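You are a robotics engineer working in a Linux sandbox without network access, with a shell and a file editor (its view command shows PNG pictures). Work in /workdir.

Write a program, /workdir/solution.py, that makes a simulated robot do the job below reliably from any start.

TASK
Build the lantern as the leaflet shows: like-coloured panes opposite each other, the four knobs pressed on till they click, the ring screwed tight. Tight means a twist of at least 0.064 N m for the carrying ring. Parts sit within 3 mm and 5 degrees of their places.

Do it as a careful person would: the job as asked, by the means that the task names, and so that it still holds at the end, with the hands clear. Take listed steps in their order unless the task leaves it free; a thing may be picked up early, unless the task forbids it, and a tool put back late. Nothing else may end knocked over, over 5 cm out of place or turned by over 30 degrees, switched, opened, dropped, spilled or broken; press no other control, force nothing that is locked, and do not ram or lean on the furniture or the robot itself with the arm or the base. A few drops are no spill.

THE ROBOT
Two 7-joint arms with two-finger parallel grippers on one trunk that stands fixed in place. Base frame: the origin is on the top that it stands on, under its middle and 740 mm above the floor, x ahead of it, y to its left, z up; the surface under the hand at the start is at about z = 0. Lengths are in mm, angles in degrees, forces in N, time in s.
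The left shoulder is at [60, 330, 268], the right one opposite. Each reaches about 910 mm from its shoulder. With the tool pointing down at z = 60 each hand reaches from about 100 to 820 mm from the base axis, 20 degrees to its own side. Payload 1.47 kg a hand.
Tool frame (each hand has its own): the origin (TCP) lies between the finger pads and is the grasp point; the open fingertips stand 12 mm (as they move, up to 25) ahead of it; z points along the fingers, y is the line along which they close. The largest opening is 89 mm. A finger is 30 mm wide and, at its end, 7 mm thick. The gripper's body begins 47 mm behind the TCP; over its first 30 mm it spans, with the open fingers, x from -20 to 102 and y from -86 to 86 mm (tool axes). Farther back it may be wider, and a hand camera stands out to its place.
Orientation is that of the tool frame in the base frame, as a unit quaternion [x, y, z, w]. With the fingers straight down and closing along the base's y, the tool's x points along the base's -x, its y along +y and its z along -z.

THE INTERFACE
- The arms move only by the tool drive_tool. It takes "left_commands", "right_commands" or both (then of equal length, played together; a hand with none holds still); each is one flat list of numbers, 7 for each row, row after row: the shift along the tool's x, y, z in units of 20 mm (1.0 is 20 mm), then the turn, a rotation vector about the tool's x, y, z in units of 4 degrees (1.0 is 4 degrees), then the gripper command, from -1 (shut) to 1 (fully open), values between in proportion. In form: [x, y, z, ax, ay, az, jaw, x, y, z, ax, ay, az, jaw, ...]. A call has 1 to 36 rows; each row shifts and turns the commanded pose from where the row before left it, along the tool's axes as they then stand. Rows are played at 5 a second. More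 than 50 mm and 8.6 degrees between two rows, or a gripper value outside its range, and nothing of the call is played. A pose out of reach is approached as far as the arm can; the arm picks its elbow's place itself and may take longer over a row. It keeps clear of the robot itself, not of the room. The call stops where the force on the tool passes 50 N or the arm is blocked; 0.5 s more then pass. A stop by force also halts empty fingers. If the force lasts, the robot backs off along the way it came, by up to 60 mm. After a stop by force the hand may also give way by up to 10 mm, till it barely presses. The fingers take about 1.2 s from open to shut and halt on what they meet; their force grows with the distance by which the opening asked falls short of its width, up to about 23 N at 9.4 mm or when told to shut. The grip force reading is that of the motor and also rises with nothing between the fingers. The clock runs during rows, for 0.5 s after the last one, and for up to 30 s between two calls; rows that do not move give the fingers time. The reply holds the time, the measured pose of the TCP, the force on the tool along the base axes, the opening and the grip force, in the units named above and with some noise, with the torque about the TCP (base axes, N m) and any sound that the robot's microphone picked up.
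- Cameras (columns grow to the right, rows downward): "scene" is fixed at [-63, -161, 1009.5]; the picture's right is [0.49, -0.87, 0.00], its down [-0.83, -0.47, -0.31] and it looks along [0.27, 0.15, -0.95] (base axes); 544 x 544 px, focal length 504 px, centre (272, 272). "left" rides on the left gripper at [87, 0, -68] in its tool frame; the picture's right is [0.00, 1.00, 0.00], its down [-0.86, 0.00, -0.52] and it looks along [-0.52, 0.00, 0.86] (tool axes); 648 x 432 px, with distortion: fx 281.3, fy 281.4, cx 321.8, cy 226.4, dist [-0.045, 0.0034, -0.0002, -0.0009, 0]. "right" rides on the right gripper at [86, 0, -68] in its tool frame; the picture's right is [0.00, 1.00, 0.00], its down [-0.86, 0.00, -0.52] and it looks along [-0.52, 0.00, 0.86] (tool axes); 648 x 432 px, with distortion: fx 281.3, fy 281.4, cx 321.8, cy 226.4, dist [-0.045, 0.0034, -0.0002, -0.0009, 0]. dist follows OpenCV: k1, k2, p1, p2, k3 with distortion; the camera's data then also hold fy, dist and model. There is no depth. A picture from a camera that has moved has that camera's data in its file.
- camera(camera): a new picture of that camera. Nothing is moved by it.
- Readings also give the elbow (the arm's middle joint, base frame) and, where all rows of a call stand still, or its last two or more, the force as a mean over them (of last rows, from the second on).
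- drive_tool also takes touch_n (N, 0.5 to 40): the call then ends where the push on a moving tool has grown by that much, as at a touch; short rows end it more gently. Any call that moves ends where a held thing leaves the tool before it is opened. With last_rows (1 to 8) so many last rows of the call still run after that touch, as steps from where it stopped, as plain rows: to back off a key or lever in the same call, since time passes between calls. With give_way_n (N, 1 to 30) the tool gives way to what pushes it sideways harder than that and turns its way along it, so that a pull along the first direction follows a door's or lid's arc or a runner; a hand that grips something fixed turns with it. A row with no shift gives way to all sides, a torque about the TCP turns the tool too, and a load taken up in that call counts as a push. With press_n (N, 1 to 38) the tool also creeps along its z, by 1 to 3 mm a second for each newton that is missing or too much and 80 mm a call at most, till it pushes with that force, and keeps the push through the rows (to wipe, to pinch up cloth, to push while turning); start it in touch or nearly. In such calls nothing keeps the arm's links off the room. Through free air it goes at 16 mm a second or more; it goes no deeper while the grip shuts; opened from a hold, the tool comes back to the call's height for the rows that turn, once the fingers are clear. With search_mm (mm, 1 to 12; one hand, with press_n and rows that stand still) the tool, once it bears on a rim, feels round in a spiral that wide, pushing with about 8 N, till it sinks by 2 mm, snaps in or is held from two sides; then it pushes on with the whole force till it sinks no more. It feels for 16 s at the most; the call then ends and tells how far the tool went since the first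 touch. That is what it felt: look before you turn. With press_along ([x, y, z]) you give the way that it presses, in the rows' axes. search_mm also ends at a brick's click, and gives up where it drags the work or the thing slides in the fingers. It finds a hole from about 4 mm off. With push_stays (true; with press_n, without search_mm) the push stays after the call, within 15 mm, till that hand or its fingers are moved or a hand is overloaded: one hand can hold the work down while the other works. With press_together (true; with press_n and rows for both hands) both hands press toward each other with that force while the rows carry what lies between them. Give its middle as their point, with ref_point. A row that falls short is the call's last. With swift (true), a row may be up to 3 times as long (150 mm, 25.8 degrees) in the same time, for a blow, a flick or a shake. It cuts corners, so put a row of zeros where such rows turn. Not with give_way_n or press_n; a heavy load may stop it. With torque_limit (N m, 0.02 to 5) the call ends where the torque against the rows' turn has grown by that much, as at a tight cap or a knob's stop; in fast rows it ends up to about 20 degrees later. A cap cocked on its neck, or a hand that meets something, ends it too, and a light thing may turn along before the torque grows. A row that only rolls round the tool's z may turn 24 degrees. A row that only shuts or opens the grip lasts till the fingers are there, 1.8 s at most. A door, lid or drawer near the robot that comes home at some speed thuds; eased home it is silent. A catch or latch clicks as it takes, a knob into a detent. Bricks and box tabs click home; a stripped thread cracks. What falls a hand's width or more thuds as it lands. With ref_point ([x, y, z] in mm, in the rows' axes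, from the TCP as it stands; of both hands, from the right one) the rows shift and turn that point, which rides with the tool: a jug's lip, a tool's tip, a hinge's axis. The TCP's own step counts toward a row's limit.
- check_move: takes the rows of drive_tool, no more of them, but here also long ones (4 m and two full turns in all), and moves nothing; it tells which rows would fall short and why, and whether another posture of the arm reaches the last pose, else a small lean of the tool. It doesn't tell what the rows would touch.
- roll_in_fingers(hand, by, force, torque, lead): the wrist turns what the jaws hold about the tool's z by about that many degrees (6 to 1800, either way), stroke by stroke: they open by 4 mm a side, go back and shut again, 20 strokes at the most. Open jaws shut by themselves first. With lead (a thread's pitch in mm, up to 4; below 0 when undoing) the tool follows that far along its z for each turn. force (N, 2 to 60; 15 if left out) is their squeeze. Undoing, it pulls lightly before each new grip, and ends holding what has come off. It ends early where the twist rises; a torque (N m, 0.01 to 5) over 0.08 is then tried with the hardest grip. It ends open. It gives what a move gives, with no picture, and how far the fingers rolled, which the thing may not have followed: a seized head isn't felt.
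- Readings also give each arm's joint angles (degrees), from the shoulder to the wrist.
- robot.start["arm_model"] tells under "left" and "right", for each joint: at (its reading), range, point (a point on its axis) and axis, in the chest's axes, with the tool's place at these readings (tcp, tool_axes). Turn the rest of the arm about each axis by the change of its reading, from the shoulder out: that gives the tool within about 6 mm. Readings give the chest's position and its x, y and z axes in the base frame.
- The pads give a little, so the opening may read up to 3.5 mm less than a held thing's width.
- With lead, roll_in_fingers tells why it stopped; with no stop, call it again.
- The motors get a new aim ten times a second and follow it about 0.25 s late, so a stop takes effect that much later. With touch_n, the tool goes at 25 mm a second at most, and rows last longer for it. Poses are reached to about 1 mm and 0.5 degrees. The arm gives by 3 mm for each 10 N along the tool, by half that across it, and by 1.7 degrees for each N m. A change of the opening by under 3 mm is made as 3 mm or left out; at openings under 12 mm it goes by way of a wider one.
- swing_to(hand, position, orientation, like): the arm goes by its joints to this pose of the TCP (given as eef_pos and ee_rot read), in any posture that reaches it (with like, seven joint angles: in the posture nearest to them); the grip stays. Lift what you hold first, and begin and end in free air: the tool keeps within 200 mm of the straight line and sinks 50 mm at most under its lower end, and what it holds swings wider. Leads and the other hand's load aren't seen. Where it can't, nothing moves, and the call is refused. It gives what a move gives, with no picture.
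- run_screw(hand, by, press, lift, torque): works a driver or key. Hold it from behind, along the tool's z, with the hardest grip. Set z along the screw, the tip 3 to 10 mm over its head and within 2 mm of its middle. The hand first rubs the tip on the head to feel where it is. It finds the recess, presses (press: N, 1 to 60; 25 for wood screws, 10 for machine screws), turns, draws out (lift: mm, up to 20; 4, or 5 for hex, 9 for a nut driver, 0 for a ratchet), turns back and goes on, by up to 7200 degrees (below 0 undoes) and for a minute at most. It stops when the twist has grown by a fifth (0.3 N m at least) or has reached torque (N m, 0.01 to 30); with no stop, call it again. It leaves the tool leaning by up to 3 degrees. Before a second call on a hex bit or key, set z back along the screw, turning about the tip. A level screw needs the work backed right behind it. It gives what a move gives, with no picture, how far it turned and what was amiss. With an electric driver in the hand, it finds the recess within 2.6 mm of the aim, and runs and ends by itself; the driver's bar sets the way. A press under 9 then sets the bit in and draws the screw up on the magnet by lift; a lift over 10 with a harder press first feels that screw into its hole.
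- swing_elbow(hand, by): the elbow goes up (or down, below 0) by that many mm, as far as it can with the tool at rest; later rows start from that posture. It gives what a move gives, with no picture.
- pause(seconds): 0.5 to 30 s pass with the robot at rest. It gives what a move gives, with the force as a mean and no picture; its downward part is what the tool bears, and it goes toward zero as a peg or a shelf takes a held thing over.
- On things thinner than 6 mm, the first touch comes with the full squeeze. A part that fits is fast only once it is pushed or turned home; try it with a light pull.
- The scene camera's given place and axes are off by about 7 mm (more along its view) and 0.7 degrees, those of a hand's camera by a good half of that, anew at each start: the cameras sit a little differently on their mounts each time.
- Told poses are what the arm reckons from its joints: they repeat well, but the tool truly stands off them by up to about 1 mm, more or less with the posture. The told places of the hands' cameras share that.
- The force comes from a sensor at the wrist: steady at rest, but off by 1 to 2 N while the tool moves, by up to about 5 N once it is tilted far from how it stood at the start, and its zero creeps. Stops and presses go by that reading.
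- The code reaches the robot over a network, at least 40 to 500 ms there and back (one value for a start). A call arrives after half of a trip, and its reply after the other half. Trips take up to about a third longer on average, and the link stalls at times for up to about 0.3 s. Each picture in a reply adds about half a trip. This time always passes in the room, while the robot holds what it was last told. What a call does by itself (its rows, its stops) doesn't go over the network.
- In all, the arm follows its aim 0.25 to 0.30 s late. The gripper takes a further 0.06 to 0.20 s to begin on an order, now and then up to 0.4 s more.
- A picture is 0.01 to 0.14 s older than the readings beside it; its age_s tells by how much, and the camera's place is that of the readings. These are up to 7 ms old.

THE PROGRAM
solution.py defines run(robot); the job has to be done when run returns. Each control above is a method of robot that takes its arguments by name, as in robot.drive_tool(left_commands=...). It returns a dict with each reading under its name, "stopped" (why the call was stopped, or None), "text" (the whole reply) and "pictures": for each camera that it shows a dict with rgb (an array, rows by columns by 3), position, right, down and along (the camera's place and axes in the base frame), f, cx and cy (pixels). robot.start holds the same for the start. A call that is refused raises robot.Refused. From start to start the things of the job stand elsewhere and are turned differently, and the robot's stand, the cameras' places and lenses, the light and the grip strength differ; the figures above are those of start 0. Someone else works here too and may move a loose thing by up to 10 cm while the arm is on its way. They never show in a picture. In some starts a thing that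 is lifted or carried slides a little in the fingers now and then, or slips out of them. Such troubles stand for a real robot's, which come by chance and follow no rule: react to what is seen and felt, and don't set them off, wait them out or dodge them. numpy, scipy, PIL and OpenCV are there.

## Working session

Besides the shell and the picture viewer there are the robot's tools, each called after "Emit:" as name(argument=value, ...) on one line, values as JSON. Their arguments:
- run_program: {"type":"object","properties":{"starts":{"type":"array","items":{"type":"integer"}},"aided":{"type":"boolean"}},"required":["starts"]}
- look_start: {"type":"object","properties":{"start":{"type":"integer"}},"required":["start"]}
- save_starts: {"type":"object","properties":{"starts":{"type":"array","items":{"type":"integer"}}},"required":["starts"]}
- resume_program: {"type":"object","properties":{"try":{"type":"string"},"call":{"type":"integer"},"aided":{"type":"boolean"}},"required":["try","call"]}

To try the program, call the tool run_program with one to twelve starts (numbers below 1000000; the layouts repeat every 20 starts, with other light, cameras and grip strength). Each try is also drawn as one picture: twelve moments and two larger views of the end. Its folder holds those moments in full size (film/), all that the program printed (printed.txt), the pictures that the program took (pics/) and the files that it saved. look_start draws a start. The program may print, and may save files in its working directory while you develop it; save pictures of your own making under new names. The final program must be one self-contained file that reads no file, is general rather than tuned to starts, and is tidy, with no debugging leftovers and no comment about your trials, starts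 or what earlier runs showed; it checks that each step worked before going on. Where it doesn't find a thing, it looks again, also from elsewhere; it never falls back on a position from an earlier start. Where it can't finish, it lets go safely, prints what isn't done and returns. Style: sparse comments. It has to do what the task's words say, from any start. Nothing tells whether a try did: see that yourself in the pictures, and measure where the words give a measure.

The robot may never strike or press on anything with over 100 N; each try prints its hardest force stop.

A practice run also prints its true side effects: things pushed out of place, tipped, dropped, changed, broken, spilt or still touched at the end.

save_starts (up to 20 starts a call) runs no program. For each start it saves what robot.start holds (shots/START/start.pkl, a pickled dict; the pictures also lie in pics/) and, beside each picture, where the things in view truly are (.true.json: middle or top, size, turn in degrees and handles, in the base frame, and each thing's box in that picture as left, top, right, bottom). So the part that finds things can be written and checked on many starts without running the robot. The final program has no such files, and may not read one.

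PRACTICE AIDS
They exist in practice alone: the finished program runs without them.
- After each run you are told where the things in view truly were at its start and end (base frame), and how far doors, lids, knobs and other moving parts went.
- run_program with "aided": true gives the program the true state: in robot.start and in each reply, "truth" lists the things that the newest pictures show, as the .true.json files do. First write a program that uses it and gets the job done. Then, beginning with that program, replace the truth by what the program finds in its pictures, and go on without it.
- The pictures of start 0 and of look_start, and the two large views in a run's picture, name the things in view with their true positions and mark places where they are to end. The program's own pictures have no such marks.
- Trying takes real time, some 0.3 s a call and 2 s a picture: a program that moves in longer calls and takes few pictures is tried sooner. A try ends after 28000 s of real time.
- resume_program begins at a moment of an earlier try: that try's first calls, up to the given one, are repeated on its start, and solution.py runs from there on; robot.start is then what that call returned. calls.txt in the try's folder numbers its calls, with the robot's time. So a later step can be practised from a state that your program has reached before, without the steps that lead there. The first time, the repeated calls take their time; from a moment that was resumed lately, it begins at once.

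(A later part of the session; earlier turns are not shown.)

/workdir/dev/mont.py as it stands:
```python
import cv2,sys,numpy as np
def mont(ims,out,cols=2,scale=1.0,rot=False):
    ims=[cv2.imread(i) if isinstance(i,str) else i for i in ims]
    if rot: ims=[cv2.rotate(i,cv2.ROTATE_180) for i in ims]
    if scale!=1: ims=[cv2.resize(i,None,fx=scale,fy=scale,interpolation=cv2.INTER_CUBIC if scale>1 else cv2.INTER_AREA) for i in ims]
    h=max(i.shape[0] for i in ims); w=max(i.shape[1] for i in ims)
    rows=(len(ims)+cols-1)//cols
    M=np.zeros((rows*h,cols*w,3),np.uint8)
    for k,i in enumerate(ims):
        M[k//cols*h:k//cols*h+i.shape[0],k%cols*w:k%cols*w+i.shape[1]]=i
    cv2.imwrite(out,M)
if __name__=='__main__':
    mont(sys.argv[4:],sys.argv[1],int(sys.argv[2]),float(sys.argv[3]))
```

```bash
cd /workdir; cat src/p4* src/p5*
```

```text
# ---------------------------------------------------------------- loose parts and their outlines

def lathe(profile):
    return [np.vstack([circle(r0, z0), circle(r1, z1)]) for (z0, r0), (z1, r1) in zip(profile, profile[1:])]


def brick(x, y, low, high):
    return grid((-x, x), (-y, y), (low, high))


def hoop(radius, tube, height):
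    ball = np.vstack([circle(tube, 0, 8), circle(tube, 0, 8)[:, [0, 2, 1]], circle(tube, 0, 8)[:, [2, 0, 1]]])
    knots = circle(radius, 0, 12)[:, [0, 2, 1]] + (0, 0, height)
    return [np.vstack([a + ball, b + ball]) for a, b in zip(knots, np.roll(knots, 1, 0))]


class Kind:
    """A sort of part.

    pieces: convex pieces of its outline; solids: (half x, half y, low, high, round) for keeping clear;
    lying: the tilt of its axis and the height of its middle where it lies flat;
    period: the turn about its axis after which it looks the same.
    """

    def __init__(self, name, material, pieces, solids, lying, period):
        self.name, self.material, self.solids, self.lying, self.period = name, material, solids, lying, period
        self.symmetric = period < 90
        self.points = np.vstack(pieces)
        self.cuts = np.cumsum([0] + [len(piece) for piece in pieces])
        self.half = np.ptp(self.points, axis=0) / 2
        self.middle = np.array([0, 0, self.half[2]])
        self.cloud = np.vstack([self.points] + [grid(span(-x, x, 14), span(-y, y, 14), span(low, high, 14))
                                                for x, y, low, high, rounded in solids if not rounded and x > 6])

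    def pose(self, middle, direction, slope, roll=90):
        return flat(*middle, direction) @ turn(y=slope) @ turn(z=roll) @ shift(*-self.middle)


KNOB = Kind('knob', 'brass', lathe([(0, 7), (3, 7), (5.5, 5.6), (9, 8), (17, 8), (22, 4.2), (26, 0.8)]),
            [(8, 8, 0, 20, True), (5, 5, 20, 26, True)], (87, 8), 20)
RING = Kind('ring', 'brass', lathe([(0, 9.5), (8, 9.3), (13, 7), (16, 4)]) + hoop(15, 3.1, 30),
            [(9.5, 9.5, 0, 16, True), (18, 3, 21, 39, False), (13, 3, 15, 48, False)], (99, 6.3), 180)
BURNER = Kind('burner', 'copper',
              lathe([(32, 2), (30, 21), (20, 20.3), (14.5, 17.8), (11, 14), (8.5, 11), (5, 15), (0, 14.7)]),
              [(16, 16, 0, 12, True), (21, 21, 12, 32, True)], (76, 18.5), 20)
POST = Kind('post', 'brass', [brick(5, 5, 0, 16), brick(7, 7, 16, 110)] + lathe([(110, 3), (124, 1.5)]),
            [(5, 5, 0, 16, False), (7, 7, 16, 110, False), (3, 3, 110, 124, True)], (90, 7), 90)
PANE = Kind('pane', 'brass', [brick(39, 1.5, 0, 93)], [(39, 1.5, 0, 93, False)], (90, 1.5), 180)
ROOF = Kind('roof', 'brass', [brick(56, 56, 0, 3)] + lathe([(3, 34), (18, 32), (38, 11), (54, 12), (65, 2.5)]),
            [(56, 56, 0, 3, False), (34, 34, 3, 26, True), (25, 25, 26, 37, True), (12, 12, 37, 54, True),
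             (2.5, 2.5, 54, 65, True)], (0, 32.5), 90)
PLINTH = Kind('plinth', 'brass', [brick(64, 64, 0, 24), brick(56, 56, 24, 38)] + lathe([(38, 21), (43, 21)]),
              [(64, 64, 0, 24, False), (56, 56, 24, 38, False), (21, 21, 38, 43, True)], (0, 21.5), 90)
LANTERN = Kind('lantern', 'brass', [brick(64, 64, 0, 197)],
               [(64, 64, 0, 24, False), (56, 56, 24, 162, False), (25, 25, 162, 197, True)], (0, 98), 90)
SMALL = (KNOB, RING, BURNER)


class Part:
    """state is one of racked, loose, held, fitted and lost."""

    def __init__(self, kind, pose, score=0.0, state='loose'):
        self.kind, self.pose, self.score, self.state = kind, pose, score, state
        self.home = pose
        self.leaning = self.inspected = self.handy = self.sought = self.red = False

    def lose(self, near):
        self.pose, self.state = near, 'lost'
        self.leaning = self.inspected = self.handy = self.sought = False

    @property
    def upright(self):
        return tilt(self.pose) < (40 if self.kind is BURNER else 12)

    @property
    def middle(self):
        return moved(self.pose, self.kind.middle)

    def boxes(self):
        return [Box(self.pose, (-x, x), (-y, y), (low, high), x * rounded) for x, y, low, high, rounded in self.kind.solids]


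class Patch:
    """An enlarged cut of a material map, on which outlines are drawn and scored."""
    ZOOM = 3

    def __init__(self, view, kind, middle, values, room=16):
        self.view, self.kind = view, kind
        scale = view.focal[0] / max(30, (middle - view.origin) @ view.axes[:, 2])
        self.area = (self.ZOOM * scale) ** -2
        size = int(min(200, (length(kind.half) + room) * scale))
        self.corner = np.round(view.project(middle)) - size
        warp = np.c_[np.eye(2) / self.ZOOM, self.corner]
        self.values = cv2.warpAffine(values, warp, (2 * size * self.ZOOM,) * 2,
                                     flags=cv2.INTER_LINEAR | cv2.WARP_INVERSE_MAP)

    def outline(self, pose):
        pixels = (self.view.project(moved(pose, self.kind.points)) - self.corner) * self.ZOOM
        pixels = (pixels.clip(-2000, 2000) * 16).astype(np.int32)
        mask = np.zeros(self.values.shape, np.uint8)
        # A standing burner's wall mirrors the ground: only its top counts.
        cuts = self.kind.cuts[:2] if self.kind is BURNER and pose[2, 2] > 0.95 else self.kind.cuts
        for first, last in zip(cuts, cuts[1:]):
            cv2.fillConvexPoly(mask, cv2.convexHull(pixels[first:last]), 1, cv2.LINE_8, 4)
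        return mask

    def score(self, pose):
        mask = self.outline(pose)
        return cv2.mean(self.values, mask)[0] * cv2.countNonZero(mask) * self.area

    def slide(self, pose):
        """The pose shifted, on its level, to where its outline fits best."""
        mask = self.outline(pose)
        x, y, width, height = cv2.boundingRect(mask)
        if not width:
            return pose, 0.0
        match = cv2.matchTemplate(self.values[::2, ::2].copy(),
                                  mask[y:y + height:2, x:x + width:2].astype(np.float32), cv2.TM_CCORR)
        _, best, _, at = cv2.minMaxLoc(match)
        middle = moved(pose, self.kind.middle)
        pixel = self.view.project(middle) + (2 * np.array(at) - (x, y)) / self.ZOOM
        return shift(*(self.view.on_level(pixel, middle[2])[0] - middle)) @ pose, 4 * best * self.area

    def fill(self, pose):
        """How wholly the outline is filled with the material where it can be seen, up to 1."""
        mask = self.outline(pose)
        return cv2.mean(self.values, mask)[0] / max(0.35, cv2.mean(np.abs(self.values), mask)[0])

    def contrast(self, pose):
        """How much more of the material lies inside the outline than around it, from 0 to 2."""
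        mask = self.outline(pose)
        width = 2 * int(3 / np.sqrt(self.area)) + 1
        around = cv2.dilate(mask, np.ones((width, width), np.uint8)) - mask
        return cv2.mean(self.values, mask)[0] - cv2.mean(self.values, around)[0]


def fit_outline(patches, posed, count, stiffness=0.0):
    """The pose posed(step) whose outline fits best; a unit step should move it by about a millimetre."""
    def misfit(step):
        return np.sum(stiffness * step ** 2) - np.mean([patch.score(posed(step)) for patch in patches])

    best = np.zeros(count)
    for size in (2.0, 0.8):
        simplex = best + np.vstack([np.zeros(count), np.eye(count) * size])
        found = minimize(misfit, best, method='Nelder-Mead',
                         options={'initial_simplex': simplex, 'xatol': size / 10, 'fatol': 1, 'maxfev': 40 * count})
        best = found.x
    return Part(patches[0].kind, posed(best), -found.fun)


def refine(patches, pose, free):
    """Fits the outline: on its level only, or free in all directions."""
    kind = patches[0].kind
    middle = moved(pose, kind.middle)
    swing = np.degrees(1 / kind.half[2])
    level_axis = turn(z=heading(pose[:3, 2]))[:3, 1]

    def posed(step):
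        x, y, yaw, z, lean, roll = np.r_[step, np.zeros(6 - len(step))]
        about = flat(x, y, z, yaw * swing) @ turn(*level_axis * lean * swing)
        return shift(*middle) @ about @ shift(*-middle) @ pose @ turn(z=6 * roll)

    return fit_outline(patches, posed, (5 if kind.symmetric else 6) if free else 3)


def guesses(patch, place, level, leaning):
    """Poses of a part near a place, the best fitting first: lying or standing, or else leaning on something."""
    kind = patch.kind
    slope, height = kind.lying
    if not leaning:
        rests = [(slope, 0, height, 360), (0, 0, kind.half[2], kind.period)] + [(134, 0, 10.5, 360)] * (kind is KNOB)
    elif kind.symmetric:
        rests = [(slope + lean, 0, height + 2, 360) for lean in (22, -22)]
    else:
        rests = [(slope + lean, roll, height + 7, 360) for lean, roll in ((20, -30), (20, 30), (10, -55), (10, 55), (-20, 0))]
    poses = [kind.pose((*place[:2], level + height), direction, slope, 90 + roll)
             for slope, roll, height, most in rests for direction in range(0, most, 20)]
    return sorted((Part(kind, *patch.slide(pose)) for pose in poses), key=lambda part: -part.score)


# ---------------------------------------------------------------- the table and what stands on it

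FELT = 12
FELT_EDGES = rectangle((-114, 114), (-354, 354), FELT, 8)
POST_HOLES = [shift(70, 170 + 50 * i, 16) for i in range(4)]
PANE_SLOTS = [shift(40, -163 - 50 * i, 16.3) for i in range(4)]
ROOF_REST = shift(-50, 250, 20)
PEGS = [(85, -85)] + [(-63, -150 - 50 * i) for i in range(4)]
LEAFLET_LEAN = turn(y=28.7)
LEAFLET_EDGES = placed(LEAFLET_LEAN, np.vstack(
    [line((0, -210, 1), (0, 210, 1), 8)] + [line((0, y, 1), (0, y, 200), 8) for y in (-210, 210)]))
COUNTS = {BURNER: 1, KNOB: 4, RING: 1}
WORK_AREA = (40, 680), (-620, 680)


def from_above(views, material, z, step, boxes=()):
    """A material's map on one level: the mean over the pictures that show each place."""
    x, y = (np.arange(*limits, step) for limits in WORK_AREA)
    points = grid(x, y, [z]).reshape(len(x), len(y), 3)
    total, count = 0, 0
    for view in views:
        pixels = view.project(points)
        shown = view.inside(pixels) & (view.sample(view.map('dark'), pixels) < 0.5)
        total = total + shown * view.sample(view.map(material), pixels)
        count = count + shown
    values = total / np.maximum(count, 1)
    for box in boxes:
        values[box.distance(points) < 0] = -1
    return values.astype(np.float32), points


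def best_match(values, points, shape, radius, yaws):
    """The flat pose at which the weights shape(x, y) agree best with the map, and how well, up to 1."""
    step = points[1, 0, 0] - points[0, 0, 0]
    side = np.arange(-(radius // step), radius // step + 1) * step
    best = -np.inf, None
    for yaw in yaws:
        weights = shape(*moved(turn(z=-yaw), grid(side, side, [0])).T[:2]).reshape(len(side), -1).astype(np.float32)
        match = cv2.filter2D(values, -1, weights / np.abs(weights).sum(), borderType=cv2.BORDER_CONSTANT)
        at = np.unravel_index(np.argmax(match), match.shape)
        if match[at] > best[0]:
            best = match[at], flat(*points[at][:2], 0, yaw)
    return best[1], best[0]


def framed(half_x, half_y, band):
    def shape(x, y):
        out = np.maximum(np.abs(x) - half_x, np.abs(y) - half_y)
        return (out < 0) * 1.0 - (out >= 0) * (out < band)
    return shape


def find_tray(views):
    pose, match = best_match(*from_above(views, 'felt', FELT, 4), framed(114, 354, 20), 400, range(-16, 17))
    pose, matched = fit_pose(views, FELT_EDGES, pose, [6, 6, 0.01, 0.01, 0.01, 1], (4, 3, 2, 2))
    if match < 0.2 or matched < 0.08:
        raise Failed('the tray is not seen')
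    return pose


def find_leaflet(views):
    def front(x, y):
        return (np.abs(y) < 210) * (np.abs(x) < 14) * np.sign(x) - (np.abs(np.abs(y) - 220) < 10) * (np.abs(x - 5) < 5)

    pose, match = best_match(*from_above(views, 'white', 0, 3), front, 240, range(-24, 25))
    if match < 0.3:
        return None
    return fit_pose(views, LEAFLET_EDGES, pose, [5, 15, 0.01, 0.01, 0.01, 2], (10, 6, 4, 2))[0]


def four_holes(view, place):
    """The flat pose near a place at which one picture shows dark holes at the four corners, and how clearly."""
    side = span(-100, 100, 1)
    points = (grid(side, side, [0]) + place).reshape(len(side), len(side), 3)
    pixels = view.project(points)
    light = np.log(view.sample(view.image, pixels)[..., 1] + 4)
    holes = cv2.morphologyEx(light, cv2.MORPH_BLACKHAT, np.ones((15, 15), np.uint8)).clip(0, 0.5) * view.inside(pixels)
    holes = cv2.GaussianBlur(holes.astype(np.float32), (0, 0), 2.5)
    best = 0, np.eye(4)
    for yaw in np.arange(0, 90, 1.5):
        corners = np.round(moved(turn(z=yaw), [(43 * i, 43 * j, 0) for i, j in CORNERS])).astype(int)
        match = np.sort([holes[65 + x:136 + x, 65 + y:136 + y] for x, y, _ in corners], 0)[:3].mean(0)
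        x, y = np.unravel_index(np.argmax(match), match.shape)
        if match[x, y] > best[0]:
            best = match[x, y], flat(*points[65 + x, 65 + y], yaw)
    return best[1], best[0]


def fit_plate(views, place, edges, height):
    """Fits the plinth's or the roof's top plate, which may lie tilted over the tray's edge."""
    fits = []
    for view in views:
        pose, clarity = four_holes(view, place)
        if clarity > 0.08:
            ray = (pose[:3, 3] - view.origin) / (view.origin[2] - place[2])
            for drop in (0, 6, 12, 18):
                start = raised(shift(*ray * drop) @ pose, -height)
                start = fit_pose([view], edges, start, [4, 4, 3, 5, 5, 2], (4, 3, 2))[0]
                fits.append(fit_pose(views, edges, start, [3, 3, 4, 3, 3, 2], (4, 3, 2, 2)))
    return max(fits, key=lambda fit: fit[1], default=(None, 0))


class Scene:
    """What is known of the table: the tray, the leaflet and every part."""

    def __init__(self, bases):
        self.tray = self.leaflet = None
        self.parts = []
        self.stand = [cylinder(np.eye(4), 62, 0, 230), cylinder(shift(-20), 60, 0, 1100)]
        self.bases = [cylinder(shift(*base[:2]), 72, 0, 335) for base in bases]

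    def of(self, kind, *states):
        return [part for part in self.parts if part.kind is kind and (not states or part.state in states)]

    def small_parts(self):
        return [part for kind in SMALL for part in self.of(kind, 'loose')]

    def standing(self, without=()):
        return [part for part in self.parts if part.state not in ('held', 'lost') and part not in without]

    def backdrop(self):
        return [] if self.leaflet is None else [Box(self.leaflet @ LEAFLET_LEAN, (0, 150), (-210, 210), (0, 302))]

    def furniture(self):
        boxes = self.stand + self.bases + self.backdrop()
        if self.tray is not None:
            boxes += [Box(self.tray, (-5, 85), (-335, -141), (0, 32)), Box(self.tray, (55, 85), (149, 346), (0, 32))]
            boxes += [Box(self.tray, (-100, 0), (y - 5, y + 5), (0, 20)) for y in (225, 275)]
            boxes += [cylinder(self.tray @ shift(*peg), 2.5, 0, 24) for peg in PEGS]
        return boxes

    def ground(self):
        tray = [] if self.tray is None else [Box(self.tray, (-120, 120), (-360, 360), (-20, FELT))]
        return tray + [block(np.eye(4), 2000, -500, 0)]

    def things(self, without=()):
        return self.furniture() + [box for part in self.standing(without) for box in part.boxes()]

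    def obstacles(self, without=(), hand=None):
        shoulders = [cylinder(shift(*hand.base[:2] * (1, -1)), 100, 195, 340)] if hand else []
        return self.ground() + self.things(without) + shoulders

    def in_arms_way(self, hand):
        own = min(self.bases, key=lambda box: box.distance(hand.base))
        return [box for box in self.obstacles(hand=hand) if box is not own]

    def later(self, kind, site):
        """The scene as it will be when a small part's turn has come and the lantern stands at a site."""
        later = copy(self)
        if kind is BURNER:
            later.parts = self.standing(self.of(PLINTH)) + [Part(PLINTH, site)]
        else:
            later.parts = self.of(KNOB, 'loose') + self.of(RING, 'loose') + [Part(LANTERN, site)]
        return later

    def height(self):
        return max([140] + [moved(part.pose, part.kind.points)[:, 2].max() for part in self.standing()])

    def from_edge(self, place):
        """How far a place lies outside the tray's edge; below 0 on the tray."""
        x, y, _ = np.abs(moved(inverse(self.tray), place))
        return max(x - 120, y - 360)

    def level(self, place):
        return FELT if self.from_edge(place) < 0 else 0

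    def stock_racks(self):
        for kind, places in ((POST, POST_HOLES), (PANE, PANE_SLOTS), (ROOF, [ROOF_REST])):
            self.parts += [Part(kind, self.tray @ place, state='racked') for place in places]

    def find_plate(self, views, kind):
        """The pose of the plinth or the roof, or None."""
        edges, height = (PLINTH_EDGES, PLINTH_HEIGHT) if kind is PLINTH else (ROOF_EDGES, 3)
        others = [block(part.pose, 75, -100, 100) for part in self.standing(self.of(kind)) if part.kind in (PLINTH, ROOF)]
        values, points = from_above(views, 'brass', FELT + height, 2, others + self.furniture() * (kind is PLINTH))
        pose, match = best_match(values, points, framed(57, 57, 24), 116, range(0, 90, 6))
        place = pose[:3, 3] + UP * (FELT + height + 8 * (kind is ROOF))
        pose, matched = fit_plate(self.best_views(views, place, self.of(kind))[:3], place, edges, height)
        log(kind.name, match, matched, pose is not None and ps(pose))  #D
        return pose if match > 0.3 and matched > 0.3 else None

    def best_views(self, views, place, without=()):
        """The pictures that show a place, those from the most nearly above and most freely first."""
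        around, boxes = np.vstack([circle(10, 4, 6), circle(22, 4, 6)]) + place, self.things(without)
        seen = [(view.shows(around, boxes).mean(), view) for view in views]
        rank = [(length(view.origin - place) / share ** 2, view) for share, view in seen if share > 0.4]
        return [view for _, view in sorted(rank, key=lambda entry: entry[0])]

    def evidence(self, view, without=()):
        """Maps of where a picture shows loose brass or copper; 0 where a known thing is in the way."""
        known = self.bases + self.backdrop() + [box for part in self.standing(without) for box in part.boxes()]
        shown = ~view.hidden(known, 2.5) & ~view.hidden(view.fingers(), 0)
        border = view.hidden([Box(self.tray, (x, x), (-357, 357), (11, 11)) for x in (-117, 117)]
                             + [Box(self.tray, (-117, 117), (y, y), (11, 11)) for y in (-357, 357)], 3.5)
        brass = np.where(border, ramp(view.map('gold'), 0.6, 1.0) - 0.4, view.map('brass'))
        return {'brass': brass * shown, 'copper': view.map('copper') * shown}

    def find_small(self, views, without=()):
        """The small parts in the pictures that are not yet known, the clearest first."""
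        maps = {view: self.evidence(view, without) for view in views}
        found = []
        for material in ('copper', 'brass'):
            tried = []
            for place in spots({view: maps[view][material] for view in views}):
                pair = self.best_views(views, place, without)[:2]
                if (not pair or any(length(place - other) < 12 for other in tried)
                        or any(box.distance(place) < 5 for part in found for box in part.boxes())):
                    continue
                tried.append(place)
                best = None
                for kind in (KNOB, RING) if material == 'brass' else (BURNER,):
                    patches = [Patch(view, kind, place, maps[view][material], 12 + kind.half.max()) for view in pair]
                    part = self.identify(patches, place)
                    if part is not None and (best is None or part.score > 1.3 * best.score):
                        best = part
                found += [best] if best else []
        return distinct(found)

    def take_stock(self, views):
        """Gives the small parts that are lost or not yet known the places where the pictures show them."""
        found = self.find_small(views)
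        for kind, count in COUNTS.items():
            self.parts += [Part(kind, None, state='lost') for _ in range(count - len(self.of(kind)))]
            for part, seen in zip(self.of(kind, 'lost'), [part for part in found if part.kind is kind]):
                part.pose, part.leaning, part.state = seen.pose, seen.leaning, 'loose'
                tlog(views, part)  #D

    def tell_colours(self, views):
        """Marks the two redder panes as red."""
        def redness(pane):
            points, boxes = moved(pane.pose, grid(span(-26, 26, 3), [0], span(30, 82, 3))), self.things([pane])
            values = [view.sample(view.map('red'), view.project(points))[0][view.shows(points, boxes)] for view in views
                      if abs(moved(inverse(pane.pose), view.origin)[1]) > 60]
            if not sum(map(len, values)):
                raise Failed('a pane is not seen')
            log('  redness', np.mean(np.concatenate(values)))  #D
            return np.mean(np.concatenate(values))

        for pane in sorted(self.of(PANE), key=redness)[2:]:
            pane.red = True

    def identify(self, patches, place):
        """The part as the patches show it, or None."""
        kind = patches[0].kind
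        near_edge = abs(self.from_edge(place)) < 14 + 2 * kind.half.max()
        levels = (0, FELT) if near_edge else (self.level(place),)
        fits = [refine(patches, guess.pose, False) for level in levels for guess in guesses(patches[0], place, level, False)[:2]]
        part = max(fits, key=lambda fit: fit.score)
        if min(patch.fill(part.pose) for patch in patches) < 0.15 * (not near_edge):
            return None
        floor = self.level(part.middle)
        sunk = abs(moved(part.pose, kind.points)[:, 2].min() - floor) > 3
        starts = [part] + guesses(patches[0], place, 0 if near_edge else floor, True)[:3]
        free = max((refine(patches, start.pose, True) for start in starts), key=lambda fit: fit.score)
        flat_score = part.score  #D
        if len(patches) > 1 and (sunk or free.score > 1.1 * part.score):
            part, part.leaning = free, True
        fill, contrast = np.mean([(patch.fill(part.pose), patch.contrast(part.pose)) for patch in patches], 0)
        log('  ident', kind.name, part.middle, ps(part.pose)[-20:], 'lean', part.leaning, '%.0f/%.0f fill %.2f con %.2f' % (flat_score, free.score, fill, contrast))  #D
        filled = fill > (0.2 if kind is BURNER else 0.5)
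        return part if filled and contrast > 0.8 and -4 < part.middle[2] - floor < 45 else None


def spots(maps):
    """Places where the pictures agree that the material lies on the table or the tray, the strongest first."""
    x, y = (np.arange(*limits, 2) for limits in WORK_AREA)
    best = np.full((len(x), len(y)), -1.0)
    heights = np.zeros(best.shape)
    for z in (8, 20, 30):
        points = grid(x, y, [z]).reshape(len(x), len(y), 3)
        total, count = 0, 0.3
        for view, values in maps.items():
            pixels = view.project(points)
            weight = view.inside(pixels) * (view.origin[2] / length(points - view.origin)) ** 6
            seen = view.sample(values, pixels)
            total, count = total + weight * seen, count + weight * np.abs(seen)
        blobs = cv2.GaussianBlur(total / count, (0, 0), 2)
        heights[blobs > best] = z
        best = np.maximum(best, blobs)
    found = []
    while best.max() > 0.1 and len(found) < 40:
        i, j = np.unravel_index(np.argmax(best), best.shape)
        found.append(np.array([x[i], y[j], heights[i, j]]))
        cv2.circle(best, (int(j), int(i)), 7, -1, -1)
    return found


def distinct(parts):
    """The best of each group of sightings that overlap."""
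    kept = []
    for part in sorted(parts, key=lambda part: -part.score):
        if all(min(box.distance(part.middle) for box in other.boxes()) > 4 for other in kept):
            kept.append(part)
    return kept
```

```bash
cd /workdir; cat src/p3* dev/dbg.py; cat dev/lib.py dev/lg.sh dev/rep.py
```

```text
# ---------------------------------------------------------------- pictures

class Lens:
    """Corrections to the told place of a hand's camera."""

    def __init__(self):
        self.fix = np.zeros(6)
        self.offsets = []
        self.felt = np.array([-0.38, -0.25, 4.1])


def ramp(value, low, high):
    return np.clip((value - low) / (high - low), 0, 1)


class View:
    """One picture of a hand's camera."""

    def __init__(self, picture, lens, tcp, opening):
        self.rgb = picture['rgb']
        self.focal = np.array([picture['f'], picture.get('fy', picture['f'])], float)
        self.centre = np.array([picture['cx'], picture['cy']], float)
        self.dist = np.array(picture.get('dist', np.zeros(5)), float)
        told = shift(*picture['position'])
        axes = np.array([picture['right'], picture['down'], picture['along']]).T
        told[:3, :3] = Rotation.from_matrix(axes).as_matrix()
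        self.told = told @ inverse(CAMERA)
        self.lens, self.opening = lens, opening
        lens.offsets.append(self.told[:3, 3] - tcp)
        self.classify()
        self.place()

    @property
    def image(self):
        return cv2.GaussianBlur(self.rgb.astype(np.float32), (0, 0), 0.6)

    def map(self, material):
        return self.maps[material] / np.float32(64)

    def place(self, fix=None):
        fix = self.lens.fix if fix is None else fix
        self.tool = shift(*-np.median(self.lens.offsets, 0)) @ self.told
        pose = nudged(self.tool @ shift(*CAMERA[:3, 3]), fix)
        self.origin, self.axes = pose[:3, 3], pose[:3, :3] @ CAMERA[:3, :3]
        return self

    def classify(self):
        """Maps of the materials, with the felt's colour as the white balance."""
        image = self.image
        levels = np.log(image + 4)
        tone = np.dstack([levels[..., 0] - levels[..., 1], levels[..., 2] - levels[..., 1], levels[..., 1]])
        green = (tone[..., 0] < -0.22) & (tone[..., 1] > -0.45) & (tone[..., 2] > 3.2)
        if green.mean() > 0.08:
            self.lens.felt = np.median(tone[green], 0)
        red, blue, light = np.moveaxis(tone - self.lens.felt, 2, 0)
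        ground = green | (np.abs(red - 0.58) < 0.05) & (np.abs(blue - 0.05) < 0.05)
        if ground.mean() > 0.03:
            light = light - np.median(light[ground])
        felt, copper = ramp(red, 0.3, 0.16), ramp(red, 0.75, 0.9)
        grey = ramp(blue, 0.1, 0.2) * ramp(image[..., 1], 225, 190)
        gold = 0.6 * np.clip((0.63 - red - blue) / 0.21, -1, 1.3) + 0.4 * np.clip(light / 0.8, -0.3, 2)
        gold = np.maximum(gold, ramp(image[..., 1], 190, 225)) * (1 - felt) * (1 - copper) * (1 - grey)
        maps = {'felt': 2 * felt - 1, 'dark': 2 * ramp(light, -0.35, -0.75) - 1, 'red': red,
                'white': 2 * ramp(np.abs(red - 0.38) + np.abs(blue - 0.26), 0.2, 0.1) * ramp(light, 0.1, 0.4) - 1,
                'gold': gold * ramp(light, -0.9, -0.3), 'copper': (2 * copper - 1) * ramp(light, -1.6, -1.0)}
        for outline in cv2.findContours((maps['copper'] > 0.3).astype(np.uint8), cv2.RETR_EXTERNAL, cv2.CHAIN_APPROX_SIMPLE)[0]:
            cv2.drawContours(maps['copper'], [outline], -1, 1, cv2.FILLED)
        maps['brass'] = 2 * ramp(maps['gold'], 0.2, 0.7) - 1
        self.maps = {name: (64 * values).round().clip(-127, 127).astype(np.int8) for name, values in maps.items()}

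    def project(self, points):
        seen = (points - self.origin) @ self.axes
        plane = seen[..., :2] / seen[..., 2:].clip(1)
        x, y = plane[..., :1], plane[..., 1:]
        r = (x * x + y * y).clip(0, 4)
        k1, k2, p1, p2, k3 = self.dist
        skew = np.concatenate([2 * p1 * x * y + p2 * (r + 2 * x * x), p1 * (r + 2 * y * y) + 2 * p2 * x * y], -1)
        return (plane * (1 + r * (k1 + r * (k2 + r * k3))) + skew) * self.focal + self.centre

    def rays(self, pixels):
        plane = ((np.asarray(pixels, float) - self.centre) / self.focal).reshape(-1, 1, 2)
        plane = cv2.undistortPoints(plane, np.eye(3), self.dist).reshape(-1, 2)
        return np.c_[plane, np.ones(len(plane))] @ self.axes.T

    def on_level(self, pixels, z):
        rays = self.rays(pixels)
        return self.origin + rays * (z - self.origin[2]) / rays[:, 2:].clip(None, -1e-3)

    def inside(self, pixels, margin=4):
        return ((pixels > margin) & (pixels < np.array(self.rgb.shape[1::-1]) - margin - 1)).all(-1)

    def sample(self, image, pixels):
        pixels = np.atleast_3d(pixels if pixels.ndim == 3 else pixels[None]).clip(-9, 9999).astype(np.float32)
        return cv2.remap(image, pixels, None, cv2.INTER_LINEAR)

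    def shows(self, points, boxes):
        """Which of the points lie in the picture and behind neither the fingers nor a box."""
        shown = self.inside(self.project(points), 8) & ((points - self.origin) @ self.axes[:, 2] > 30)
        for box in list(boxes) + self.fingers():
            shown &= ~box.hides(self.origin, points - self.origin, 0, 0.97)
        return shown

    def fingers(self):
        return gripper_boxes(self.tool, self.opening)[:6]

    def hidden(self, boxes, margin):
        """Which pixels show one of the boxes."""
        rows, columns = self.rgb.shape[:2]
        rays = self.rays(grid(np.arange(0.5, rows, 2), np.arange(0.5, columns, 2))[:, ::-1])
        rays /= length(rays)[:, None]
        mask = np.zeros(len(rays), np.uint8)
        for box in boxes:
            towards = box.pose[:3, 3] - self.origin
            near = (rays @ towards) ** 2 > towards @ towards - length(box.half + margin) ** 2
            mask[near] |= box.hides(self.origin, rays[near], margin)
        return cv2.resize(mask.reshape(-1, (columns + 1) // 2), (columns, rows), interpolation=cv2.INTER_NEAREST) > 0


# ---------------------------------------------------------------- fitting edges

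def line(a, b, step=1.5, gap=0.0):
    """Points on an edge: each row holds a place and the edge's direction."""
    a, b = np.array(a, float), np.array(b, float)
    way = (b - a) / length(b - a)
    places = a + span(gap, length(b - a) - gap, step)[:, None] * way
    return np.c_[places, np.tile(way, (len(places), 1))]


def rectangle(x, y, z, step, gap=1.5):
    corners = [(x[0], y[0], z), (x[1], y[0], z), (x[1], y[1], z), (x[0], y[1], z)]
    return np.vstack([line(a, b, step, gap) for a, b in zip(corners, corners[1:] + corners[:1])])


def rim(radius, z, count, x=0.0, y=0.0):
    around = circle(1, 0, count)
    return np.c_[around * radius + (x, y, z), np.cross(UP, around)]


def placed(pose, edges):
    return np.c_[moved(pose, edges[:, :3]), edges[:, 3:] @ pose[:3, :3].T]


def finger_edges(opening):
    end, edges = fingertip(opening), []
    for side in (1, -1):
        inner, outer = side * (opening / 2 + 0.12), side * (opening / 2 + 6.97)
        edges += [line((15.07, inner + 2.9 * side, end - 1.73), (15.07, outer - side, end - 1.73), 0.6),
                  line((16, outer, end - 4), (16, outer, end - 11)),
                  line((11, inner, end - 1.41), (-10, inner, end - 1.41), 2.4),
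                  line((-14.71, inner, end - 6), (-14.71, inner, end - 30), 2.7)]
    return np.vstack(edges)


def normals(view, edges):
    pixels = view.project(edges[:, :3])
    way = view.project(edges[:, :3] + 0.2 * edges[:, 3:]) - pixels
    return pixels, way[:, ::-1] * (1, -1) / (length(way)[:, None] + 1e-9)


def find_edges(view, edges, reach):
    """The strongest step within reach of each edge point: its pixel, normal and weight."""
    pixels, across = normals(view, edges)
    steps = np.arange(-reach - 1, reach + 1.01, 0.5)
    profile = view.sample(view.image, pixels[:, None] + steps[None, :, None] * across[:, None])
    slope, steps = length(profile[:, 2:] - profile[:, :-2]), steps[1:-1]
    best = np.argmax((slope * np.exp(-0.5 * (steps / reach) ** 2))[:, 1:-1], 1) + 1
    a, b, c = (slope[np.arange(len(best)), best + k] for k in (-1, 0, 1))
    offset = steps[best] + 0.5 * np.clip(0.5 * (a - c) / np.minimum(a - 2 * b + c, -1e-3), -1, 1)
    good = view.inside(pixels, reach + 2) & (b > 5) & (b >= a) & (b >= c)
    return pixels + offset[:, None] * across, across, good * np.minimum(1, b / 15)


def fit_edges(views, model, guess, spread, reaches=(5, 3, 2, 2)):
    """Fits model(parameters, view) to the pictures; also gives the share of its edges that is matched."""
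    values, prior = np.array(guess, float), 1 / np.array(spread, float) ** 2
    for reach in reaches:
        found = [find_edges(view, model(values, view), reach) for view in views]
        trust = np.concatenate([weight for _, _, weight in found])

        def errors(trial):
            places = [view.project(model(trial, view)[:, :3]) for view in views]
            return np.concatenate([((at - seen) * across).sum(1) for at, (seen, across, _) in zip(places, found)])

        error = errors(values)
        slopes = np.array([errors(values + step) - error for step in np.eye(len(values)) * 0.01]) / 0.01
        change = np.zeros(len(values))
        for _ in range(6):
            weighted = slopes * trust / (1 + ((error + change @ slopes) * 4 / reach) ** 2)
            change = -np.linalg.solve(weighted @ slopes.T + np.diag(prior), weighted @ error + (values - guess) * prior)
        values = values + change
    return values, np.mean((np.abs(errors(values)) < 0.8) & (trust > 0.3))


def fit_pose(views, edges, pose, spread, reaches=(5, 3, 2, 2)):
    step, matched = fit_edges(views, lambda step, view: placed(nudged(pose, step), edges), np.zeros(6), spread, reaches)
    return nudged(pose, step), matched


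def edge_strength(view, edges, offsets, width, most):
    """For each offset, how strong the picture's steps are under the shifted edges."""
    image, across, strength = view.image, normals(view, edges)[1] * width, []
    for some in np.array_split(offsets, len(offsets) // 500 + 1):
        pixels = view.project(edges[None, :, :3] + some[:, None])
        slope = length(view.sample(image, pixels + across) - view.sample(image, pixels - across))
        strength.append((np.minimum(slope, most) * view.inside(pixels)).sum(1))
    return np.concatenate(strength)


def seek_pose(view, edges, pose, reach, spread, boxes=(), reaches=(4, 3, 2, 2)):
    """Fits the edges that the picture can show, after a search so far along each of the pose's axes."""
    edges = edges[view.shows(moved(pose, edges[:, :3]), boxes)]
    if len(edges) < 20:
        return pose, 0.0
    offsets = grid(*[span(-size, size, 0.6) for size in reach])
    pose = pose @ shift(*offsets[np.argmax(edge_strength(view, placed(pose, edges), offsets @ pose[:3, :3].T, 1, 40))])
    return fit_pose([view], edges, pose, spread, reaches)


def seek_bowl(view, pose, reach, leans):
    """Fits the burner's rim and as much of its floor as shows through the rim, from several starting leans."""
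    floor, fits = rim(14.85, 17, 70), []
    for x, y in leans:
        start = pose @ shift(z=28) @ turn(x, y) @ shift(z=-28)
        eye = moved(inverse(start), view.origin)
        crossing = floor[:, :2] + (eye[:2] - floor[:, :2]) * 15 / (eye[2] - 17)
        edges = np.vstack([rim(20.85, 32, 30), rim(19.35, 32, 30), floor[length(crossing) < 18]])
        fits.append(seek_pose(view, edges, start, reach, [2, 2, 2, 4, 4, 0.01], reaches=(3, 2, 1.5, 1.5)))
    return max(fits, key=lambda fit: fit[1])


PLINTH_HEIGHT = 38
PLINTH_EDGES = np.vstack([rectangle((-56.05, 56.05), (-56.05, 56.05), PLINTH_HEIGHT, 4)] + [
    rectangle((43 * i - 5.25, 43 * i + 5.25), (43 * j - 5.25, 43 * j + 5.25), PLINTH_HEIGHT, 1.5) for i, j in CORNERS])
ROOF_EDGES = np.vstack([rectangle((-56, 56), (-56, 56), 3, 4)] + [rim(3.9, 3, 14, 43 * i, 43 * j) for i, j in CORNERS])
POST_TOP_EDGES = np.vstack([rectangle((3.5 * i, 6.1 * i), (3.5 * j, 6.1 * j), 110, 0.7, 0.6) for i, j in CORNERS])
# Posts and panes are seen from their +x side.
POST_EDGES = np.vstack([POST_TOP_EDGES] + [edge for y in (1, -1) for edge in (
    line((7, 7 * y, 40), (7, 7 * y, 75), 5), line((7, 2.6 * y, 106.5), (7, 6.4 * y, 106.5), 0.4),
    line((7, 7 * y, 106.5), (6.1, 6.1 * y, 110), 0.7, 0.5), line((7, 2 * y, 106.5), (6.1, 3.5 * y, 110), 0.7, 0.5))])
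PANE_TOP_EDGES = np.vstack([line((-37, y, 93), (37, y, 93), 5) for y in (1.5, -1.5)]
                           + [line((x, -0.6, 93), (x, 0.6, 93), 0.15) for x in (39, -39)])
PANE_EDGES = np.vstack([PANE_TOP_EDGES, line((39, -0.6, 0), (39, 0.6, 0), 0.15)]
                       + [line((39, y, 3), (39, y, 90), 6) for y in (1.5, -1.5)])


def calibrate_on_fingers(lens, views):
    """Finds where the camera sits on its mount from the fingers' outline."""
    offsets = grid(*[span(-12, 12, 1)] * 3)
    score = 0
    for view in views:
        edges = placed(view.place(np.zeros(6)).tool, finger_edges(view.opening))
        score = score + edge_strength(view, edges, -offsets @ view.tool[:3, :3].T, 2, 30)

    def model(fix, view):
        return placed(view.place(fix).tool, finger_edges(view.opening))

    fits = []
    for _ in range(4):
        best = offsets[np.argmax(score)]
        score[length(offsets - best) < 4] = 0
        fits.append(fit_edges(views, model, [*best, 0, 0, 0], [5] * 3 + [0.5] * 3, (4, 3, 2, 2)))
    lens.fix, matched = max(fits, key=lambda fit: fit[1])
    for view in views:
        view.place()
    return matched


def calibrate_on_plinth(lens, views, plinth):
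    """Refines the camera's place and the plinth's pose together."""
    def model(values, view):
        view.place(values[6:])
        fingers = placed(view.tool, finger_edges(view.opening))
        return np.vstack([placed(nudged(plinth, values), PLINTH_EDGES), fingers])

    values, matched = fit_edges(views, model, [0] * 6 + list(lens.fix), [5, 5, 3, 1, 1, 3] + [3] * 3 + [1] * 3)
    lens.fix = values[6:]
    for view in views:
        view.place()
    return nudged(plinth, values), matched


import pickle, time
np.set_printoptions(suppress=True,linewidth=170,precision=1)
LOG=open('log.txt','w');NPIC=[0];SCENE=[None]
def log(*a): print(*a,file=LOG,flush=True)
def ps(p): return '(%.1f %.1f %.1f | yaw %.1f tilt %.1f dir %.0f)'%(*p[:3,3],heading(p[:3,0]),tilt(p),heading(p[:3,2]))
def note(h,o):
    r=h.reply;ex=[l.split('; the commanded pose')[0].replace('the force on the tool changed by as much as was asked','touch') for l in r['text'].split('\n') if not l.startswith(('left_','right_','chest','time','left joints','right joints'))]
    log('  %5.1f'%r['time'],h.name[0],h.pose[:3,3],'e',h.pose[:3,3]-h.aim[:3,3],'F',h.force,'Tz',h.torque[2],'op',h.opening,{k:v for k,v in o.items() if k!='press_along'} or '',*ex)
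def keep(h,r,v,tag):
    NPIC[0]+=1;n='%03d_%s'%(NPIC[0],tag);r=dict(r);r['state']={k:x for k,x in h.reply.items() if k not in('pictures','text','truth')}
    r['fix']=h.lens.fix.copy();r['felt']=h.lens.felt.copy();r['held']=h.held;S=SCENE[0];r['scene']=dict(tray=S.tray,leaflet=S.leaflet,parts=[(p.kind.name,p.pose,p.state,p.leaning,p.red) for p in S.parts]);r['offset']=np.median(h.lens.offsets,0);v.truth=r.get('truth');v.name=n
    pickle.dump(r,open(n+'.pkl','wb'));log('  pic',n)
def tlog(vs,p):
    vs=vs if isinstance(vs,list) else [vs];k={'ring':'carrying'}.get(p.kind.name,p.kind.name)
    T=[t for v in vs for t in (getattr(v,'truth',None) or []) if k in t['name']];s='  %s %s%s at %s tilt %.0f dir %.0f'%(p.state,p.kind.name,' LEAN'*bool(p.leaning),p.middle,tilt(p.pose),heading(p.pose[:3,2]))
    if T:
        t=min(T,key=lambda t:length(p.middle-t['centre']));s+=' TRUE d %s tilt %s yaw %s'%(p.middle-t['centre'],t.get('tilt'),t['yaw'])
    log(s)
import pickle,glob,sys,time,re,os
sys.path.insert(0,'/workdir/dev')
from mont import mont
for _f in sorted(glob.glob('/workdir/src/p*.py')): exec(compile(open(_f).read(),_f,'exec'))
VERB=[0]
def tlog(*a): pass
def log(*a):
    if VERB[0]: print(*a)
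np.set_printoptions(suppress=True,linewidth=170,precision=2)
def LV(n,lenses):
    r=pickle.load(open(n if n.endswith('.pkl') else '/workdir/runs/'+n+'.pkl','rb'));h,c=list(r['pictures'].items())[0]
    st=r['state'];v=View(c,lenses.setdefault(h,Lens()),np.array(st[h+'_eef_pos']),st[h+'_opening']);v.truth=r.get('truth');v.hand=h;v.state=st;v.name=n;return v
def draw(v,X,s=2,box=None,col=(255,0,255),m=12,size=None):
    uv=v.project(np.asarray(X)[:,:3]);im=v.rgb[:,:,::-1]
    if box is None: box=(0,0,im.shape[1],im.shape[0])
    if box=='auto':
        lo=np.clip(uv.min(0)-m,0,[640,424]).astype(int);hi=np.maximum((uv.max(0)+m).astype(int),lo+8);box=(*lo,*hi)
    im=np.ascontiguousarray(im[box[1]:box[3],box[0]:box[2]])
    if size: s=size/max(im.shape[:2])
    im=cv2.resize(im,None,fx=s,fy=s,interpolation=cv2.INTER_CUBIC)
    for u in ((uv-box[:2]+.5)*s-.5).clip(-99,3000): cv2.circle(im,(int(u[0]*16),int(u[1]*16)),12,col,-1,cv2.LINE_AA,4)
    return im
def cut(v,o,a,b,ar,br,s=10,step=5,gamma=.8):
    i=np.arange(ar[0],ar[1],1/s);j=np.arange(br[1],br[0],-1/s)
    X=np.array(o,float)+i[None,:,None]*np.array(a,float)+j[:,None,None]*np.array(b,float)
    uv=v.project(X).astype(np.float32)
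    im=cv2.remap(v.rgb[:,:,::-1].copy(),uv[...,0],uv[...,1],cv2.INTER_CUBIC)
    im=(255*(im/255.)**gamma).astype(np.uint8);ov=im.copy()
    for x in range(-(-ar[0]//step)*step,ar[1],step):
        X=int((x-ar[0])*s);cv2.line(ov,(X,0),(X,im.shape[0]),(255,255,0),1);cv2.putText(im,str(x),(X+2,12),0,.38,(0,255,255),1)
    for y in range(-(-br[0]//step)*step,br[1],step):
        Y=int((br[1]-y)*s);cv2.line(ov,(0,Y),(im.shape[1],Y),(255,255,0),1);cv2.putText(im,str(y),(2,Y-2),0,.38,(0,255,255),1)
    return cv2.addWeighted(im,.75,ov,.25,0)
def TT(v,k): return [t for t in v.truth if k in t['name']]
def tpose(t): return flat(*t['centre'][:2],t['foot_top_z'][0],t['yaw'])
def ps(p): return '(%.1f %.1f %.1f | yaw %.1f tilt %.1f dir %.0f)'%(*p[:3,3],heading(p[:3,0]),tilt(p),heading(p[:3,2]))
def RV(run,n):
    f=glob.glob('/workdir/runs/%s/%03d_*.pkl'%(run,n))[0];r=pickle.load(open(f,'rb'));h,c=list(r['pictures'].items())[0];st=r['state']
    L=Lens();L.fix=r['fix'];L.offsets=[r['offset']]*9;L.felt=r.get('felt',L.felt);v=View(c,L,np.array(st[h+'_eef_pos']),st[h+'_opening']);v.truth=r.get('truth');v.hand=h;v.state=st;v.name=f;v.held=r.get('held');v.scene=r.get('scene');return v
KINDS={k.name:k for k in (KNOB,RING,BURNER,POST,PANE,ROOF,PLINTH)}
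def SC(v):
    S=Scene([(60,330),(60,-330)]);S.tray=v.scene['tray'];S.leaflet=v.scene['leaflet']
    for k,p,s,l,r in v.scene['parts']: S.parts.append(Part(KINDS[k],p,state=s));S.parts[-1].leaning=l;S.parts[-1].red=r
    return S
# dev/lg.sh RUN [all]  : log without the motion lines
if [ -z "$2" ]; then grep -vE '^ +[0-9]+\.[0-9] [lr] \[|^  pic|^ route|ident|redness' runs/$1/log.txt | cut -c1-200; else cut -c1-260 runs/$1/log.txt; fi
def rep(f,*pairs):
    f='/workdir/src/%s.py'%f;s=open(f).read()
    for a,b in zip(pairs[::2],pairs[1::2]):
        assert s.count(a)==1,(f,s.count(a),a)
        s=s.replace(a,b)
    open(f,'w').write(s)
def between(f,a,b,new):
    f='/workdir/src/%s.py'%f;s=open(f).read();i=s.index(a);j=s.index(b,i) if b else len(s)
    open(f,'w').write(s[:i]+new+s[j:])
```

```bash
cd /workdir; cp -r src src_ctx8; ls runs/021_start85 | head -20; ls runs/021_start85/film; grep -n "leant\|blocked" runs/021_start88/log.txt | cut -c1-330 | head -8; grep -n "leant\|blocked" runs/021_start85/log.txt | cut -c1-330 | head -5; for s in 81 83 85 88 90 96 87 89; do echo $s; grep "^tray" runs/021_start$s/log.txt; done
```

```text
001_fingers.pkl
002_fingers.pkl
003_fingers.pkl
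004_fingers.pkl
005_sweep.pkl
006_sweep.pkl
007_sweep.pkl
008_sweep.pkl
009_sweep.pkl
010_sweep.pkl
011_sweep.pkl
012_sweep.pkl
013_sweep.pkl
014_sweep.pkl
015_sweep.pkl
016_sweep.pkl
017_view.pkl
018_view.pkl
019_view.pkl
020_view.pkl
00_0s.png
01_35s.png
02_99s.png
03_147s.png
04_208s.png
05_320s.png
06_440s.png
07_674s.png
08_797s.png
09_932s.png
10_1150s.png
11_1308s.png
758:  809.2 l [338.  -16.1 211.4] e [-0.7  0.1  7.5] F [-1.2 -0.6  1. ] Tz 0.04 op 15.5  the left wrist leant on something, up to 16 N head pan, tilt: [-6.2, 61.1] stops so far: 1 stopped in row 5 (left hand): the arm was blocked
759:FAILED the left hand was stopped (stopped in row 5 (left hand): the arm was blocked; the commanded pose is now the measured one)
626:  642.2 l [371.7  44.4 174.5] e [2.  0.1 7.3] F [ 0.7  0.3 -0.1] Tz -0.03 op 15.6 {'touch_n': 5} the left wrist leant on something, up to 7 N stopped in row 4 (left hand): touch
912:  957.6 l [356.6  46.1 179.5] e [-0.4  0.5  2.6] F [0.5 0.2 0.1] Tz -0.03 op 15.6 {'touch_n': 5} the left forearm leant on something, up to 55 N hardest press of base, trunk or arm so far: 55 N stops so far: 1 stopped in row 5 (left hand): the arm was blocked (forearm on something outside)
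914:  958.7 l [355.6  45.9 179.6] e [-1.  -0.2  0.1] F [0.7 0.4 0.4] Tz -0.06 op 15.6 {'press_n': 11} the left forearm leant on something, up to 56 N hardest press of base, trunk or arm so far: 55 N stops so far: 2 stopped in row 3 (left hand): the arm was blocked (forearm on something outside)
916:  959.7 l [355.7  46.  186.5] e [ 0.1  0.1 -0.4] F [ 0.8  0.1 -0.3] Tz -0.06 op 15.6  the left forearm leant on something, up to 5 N hardest press of base, trunk or arm so far: 55 N stops so far: 2
918:  962.1 l [357.   43.9 178.1] e [-0.6  0.5  1.2] F [0.9 0.8 4. ] Tz -0.09 op 15.6 {'touch_n': 5} the left forearm leant on something, up to 6 N hardest press of base, trunk or arm so far: 55 N stops so far: 2
81
tray (329.9 147.2 -0.0 | yaw 1.2 tilt 0.0 dir -102) leaflet (505.3 107.4 0.0 | yaw -5.0 tilt 0.0 dir 99)
83
tray (331.9 95.9 -0.0 | yaw 0.1 tilt 0.0 dir -164) leaflet (508.7 171.8 0.0 | yaw 5.6 tilt 0.0 dir 117)
85
tray (278.1 -7.1 0.0 | yaw 1.4 tilt 0.0 dir -57) leaflet (455.6 29.1 0.0 | yaw 0.9 tilt 0.0 dir 153)
88
tray (279.3 -53.3 0.0 | yaw 1.4 tilt 0.0 dir -157) leaflet (464.9 -38.4 0.0 | yaw -3.7 tilt 0.0 dir 121)
90
tray (329.9 96.1 -0.0 | yaw -0.0 tilt 0.0 dir 24) leaflet (528.0 109.9 -0.0 | yaw -0.2 tilt 0.0 dir 71)
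96
tray (298.0 89.7 0.0 | yaw 2.1 tilt 0.0 dir -100) leaflet (463.2 48.0 0.0 | yaw -3.2 tilt 0.0 dir -2)
87
tray (337.5 87.0 -0.0 | yaw -1.2 tilt 0.0 dir 93) leaflet (512.4 35.6 0.0 | yaw -2.1 tilt 0.0 dir 138)
89
tray (279.3 42.7 -0.0 | yaw 1.7 tilt 0.0 dir -152) leaflet (459.0 52.4 0.0 | yaw -2.8 tilt 0.0 dir -114)
```

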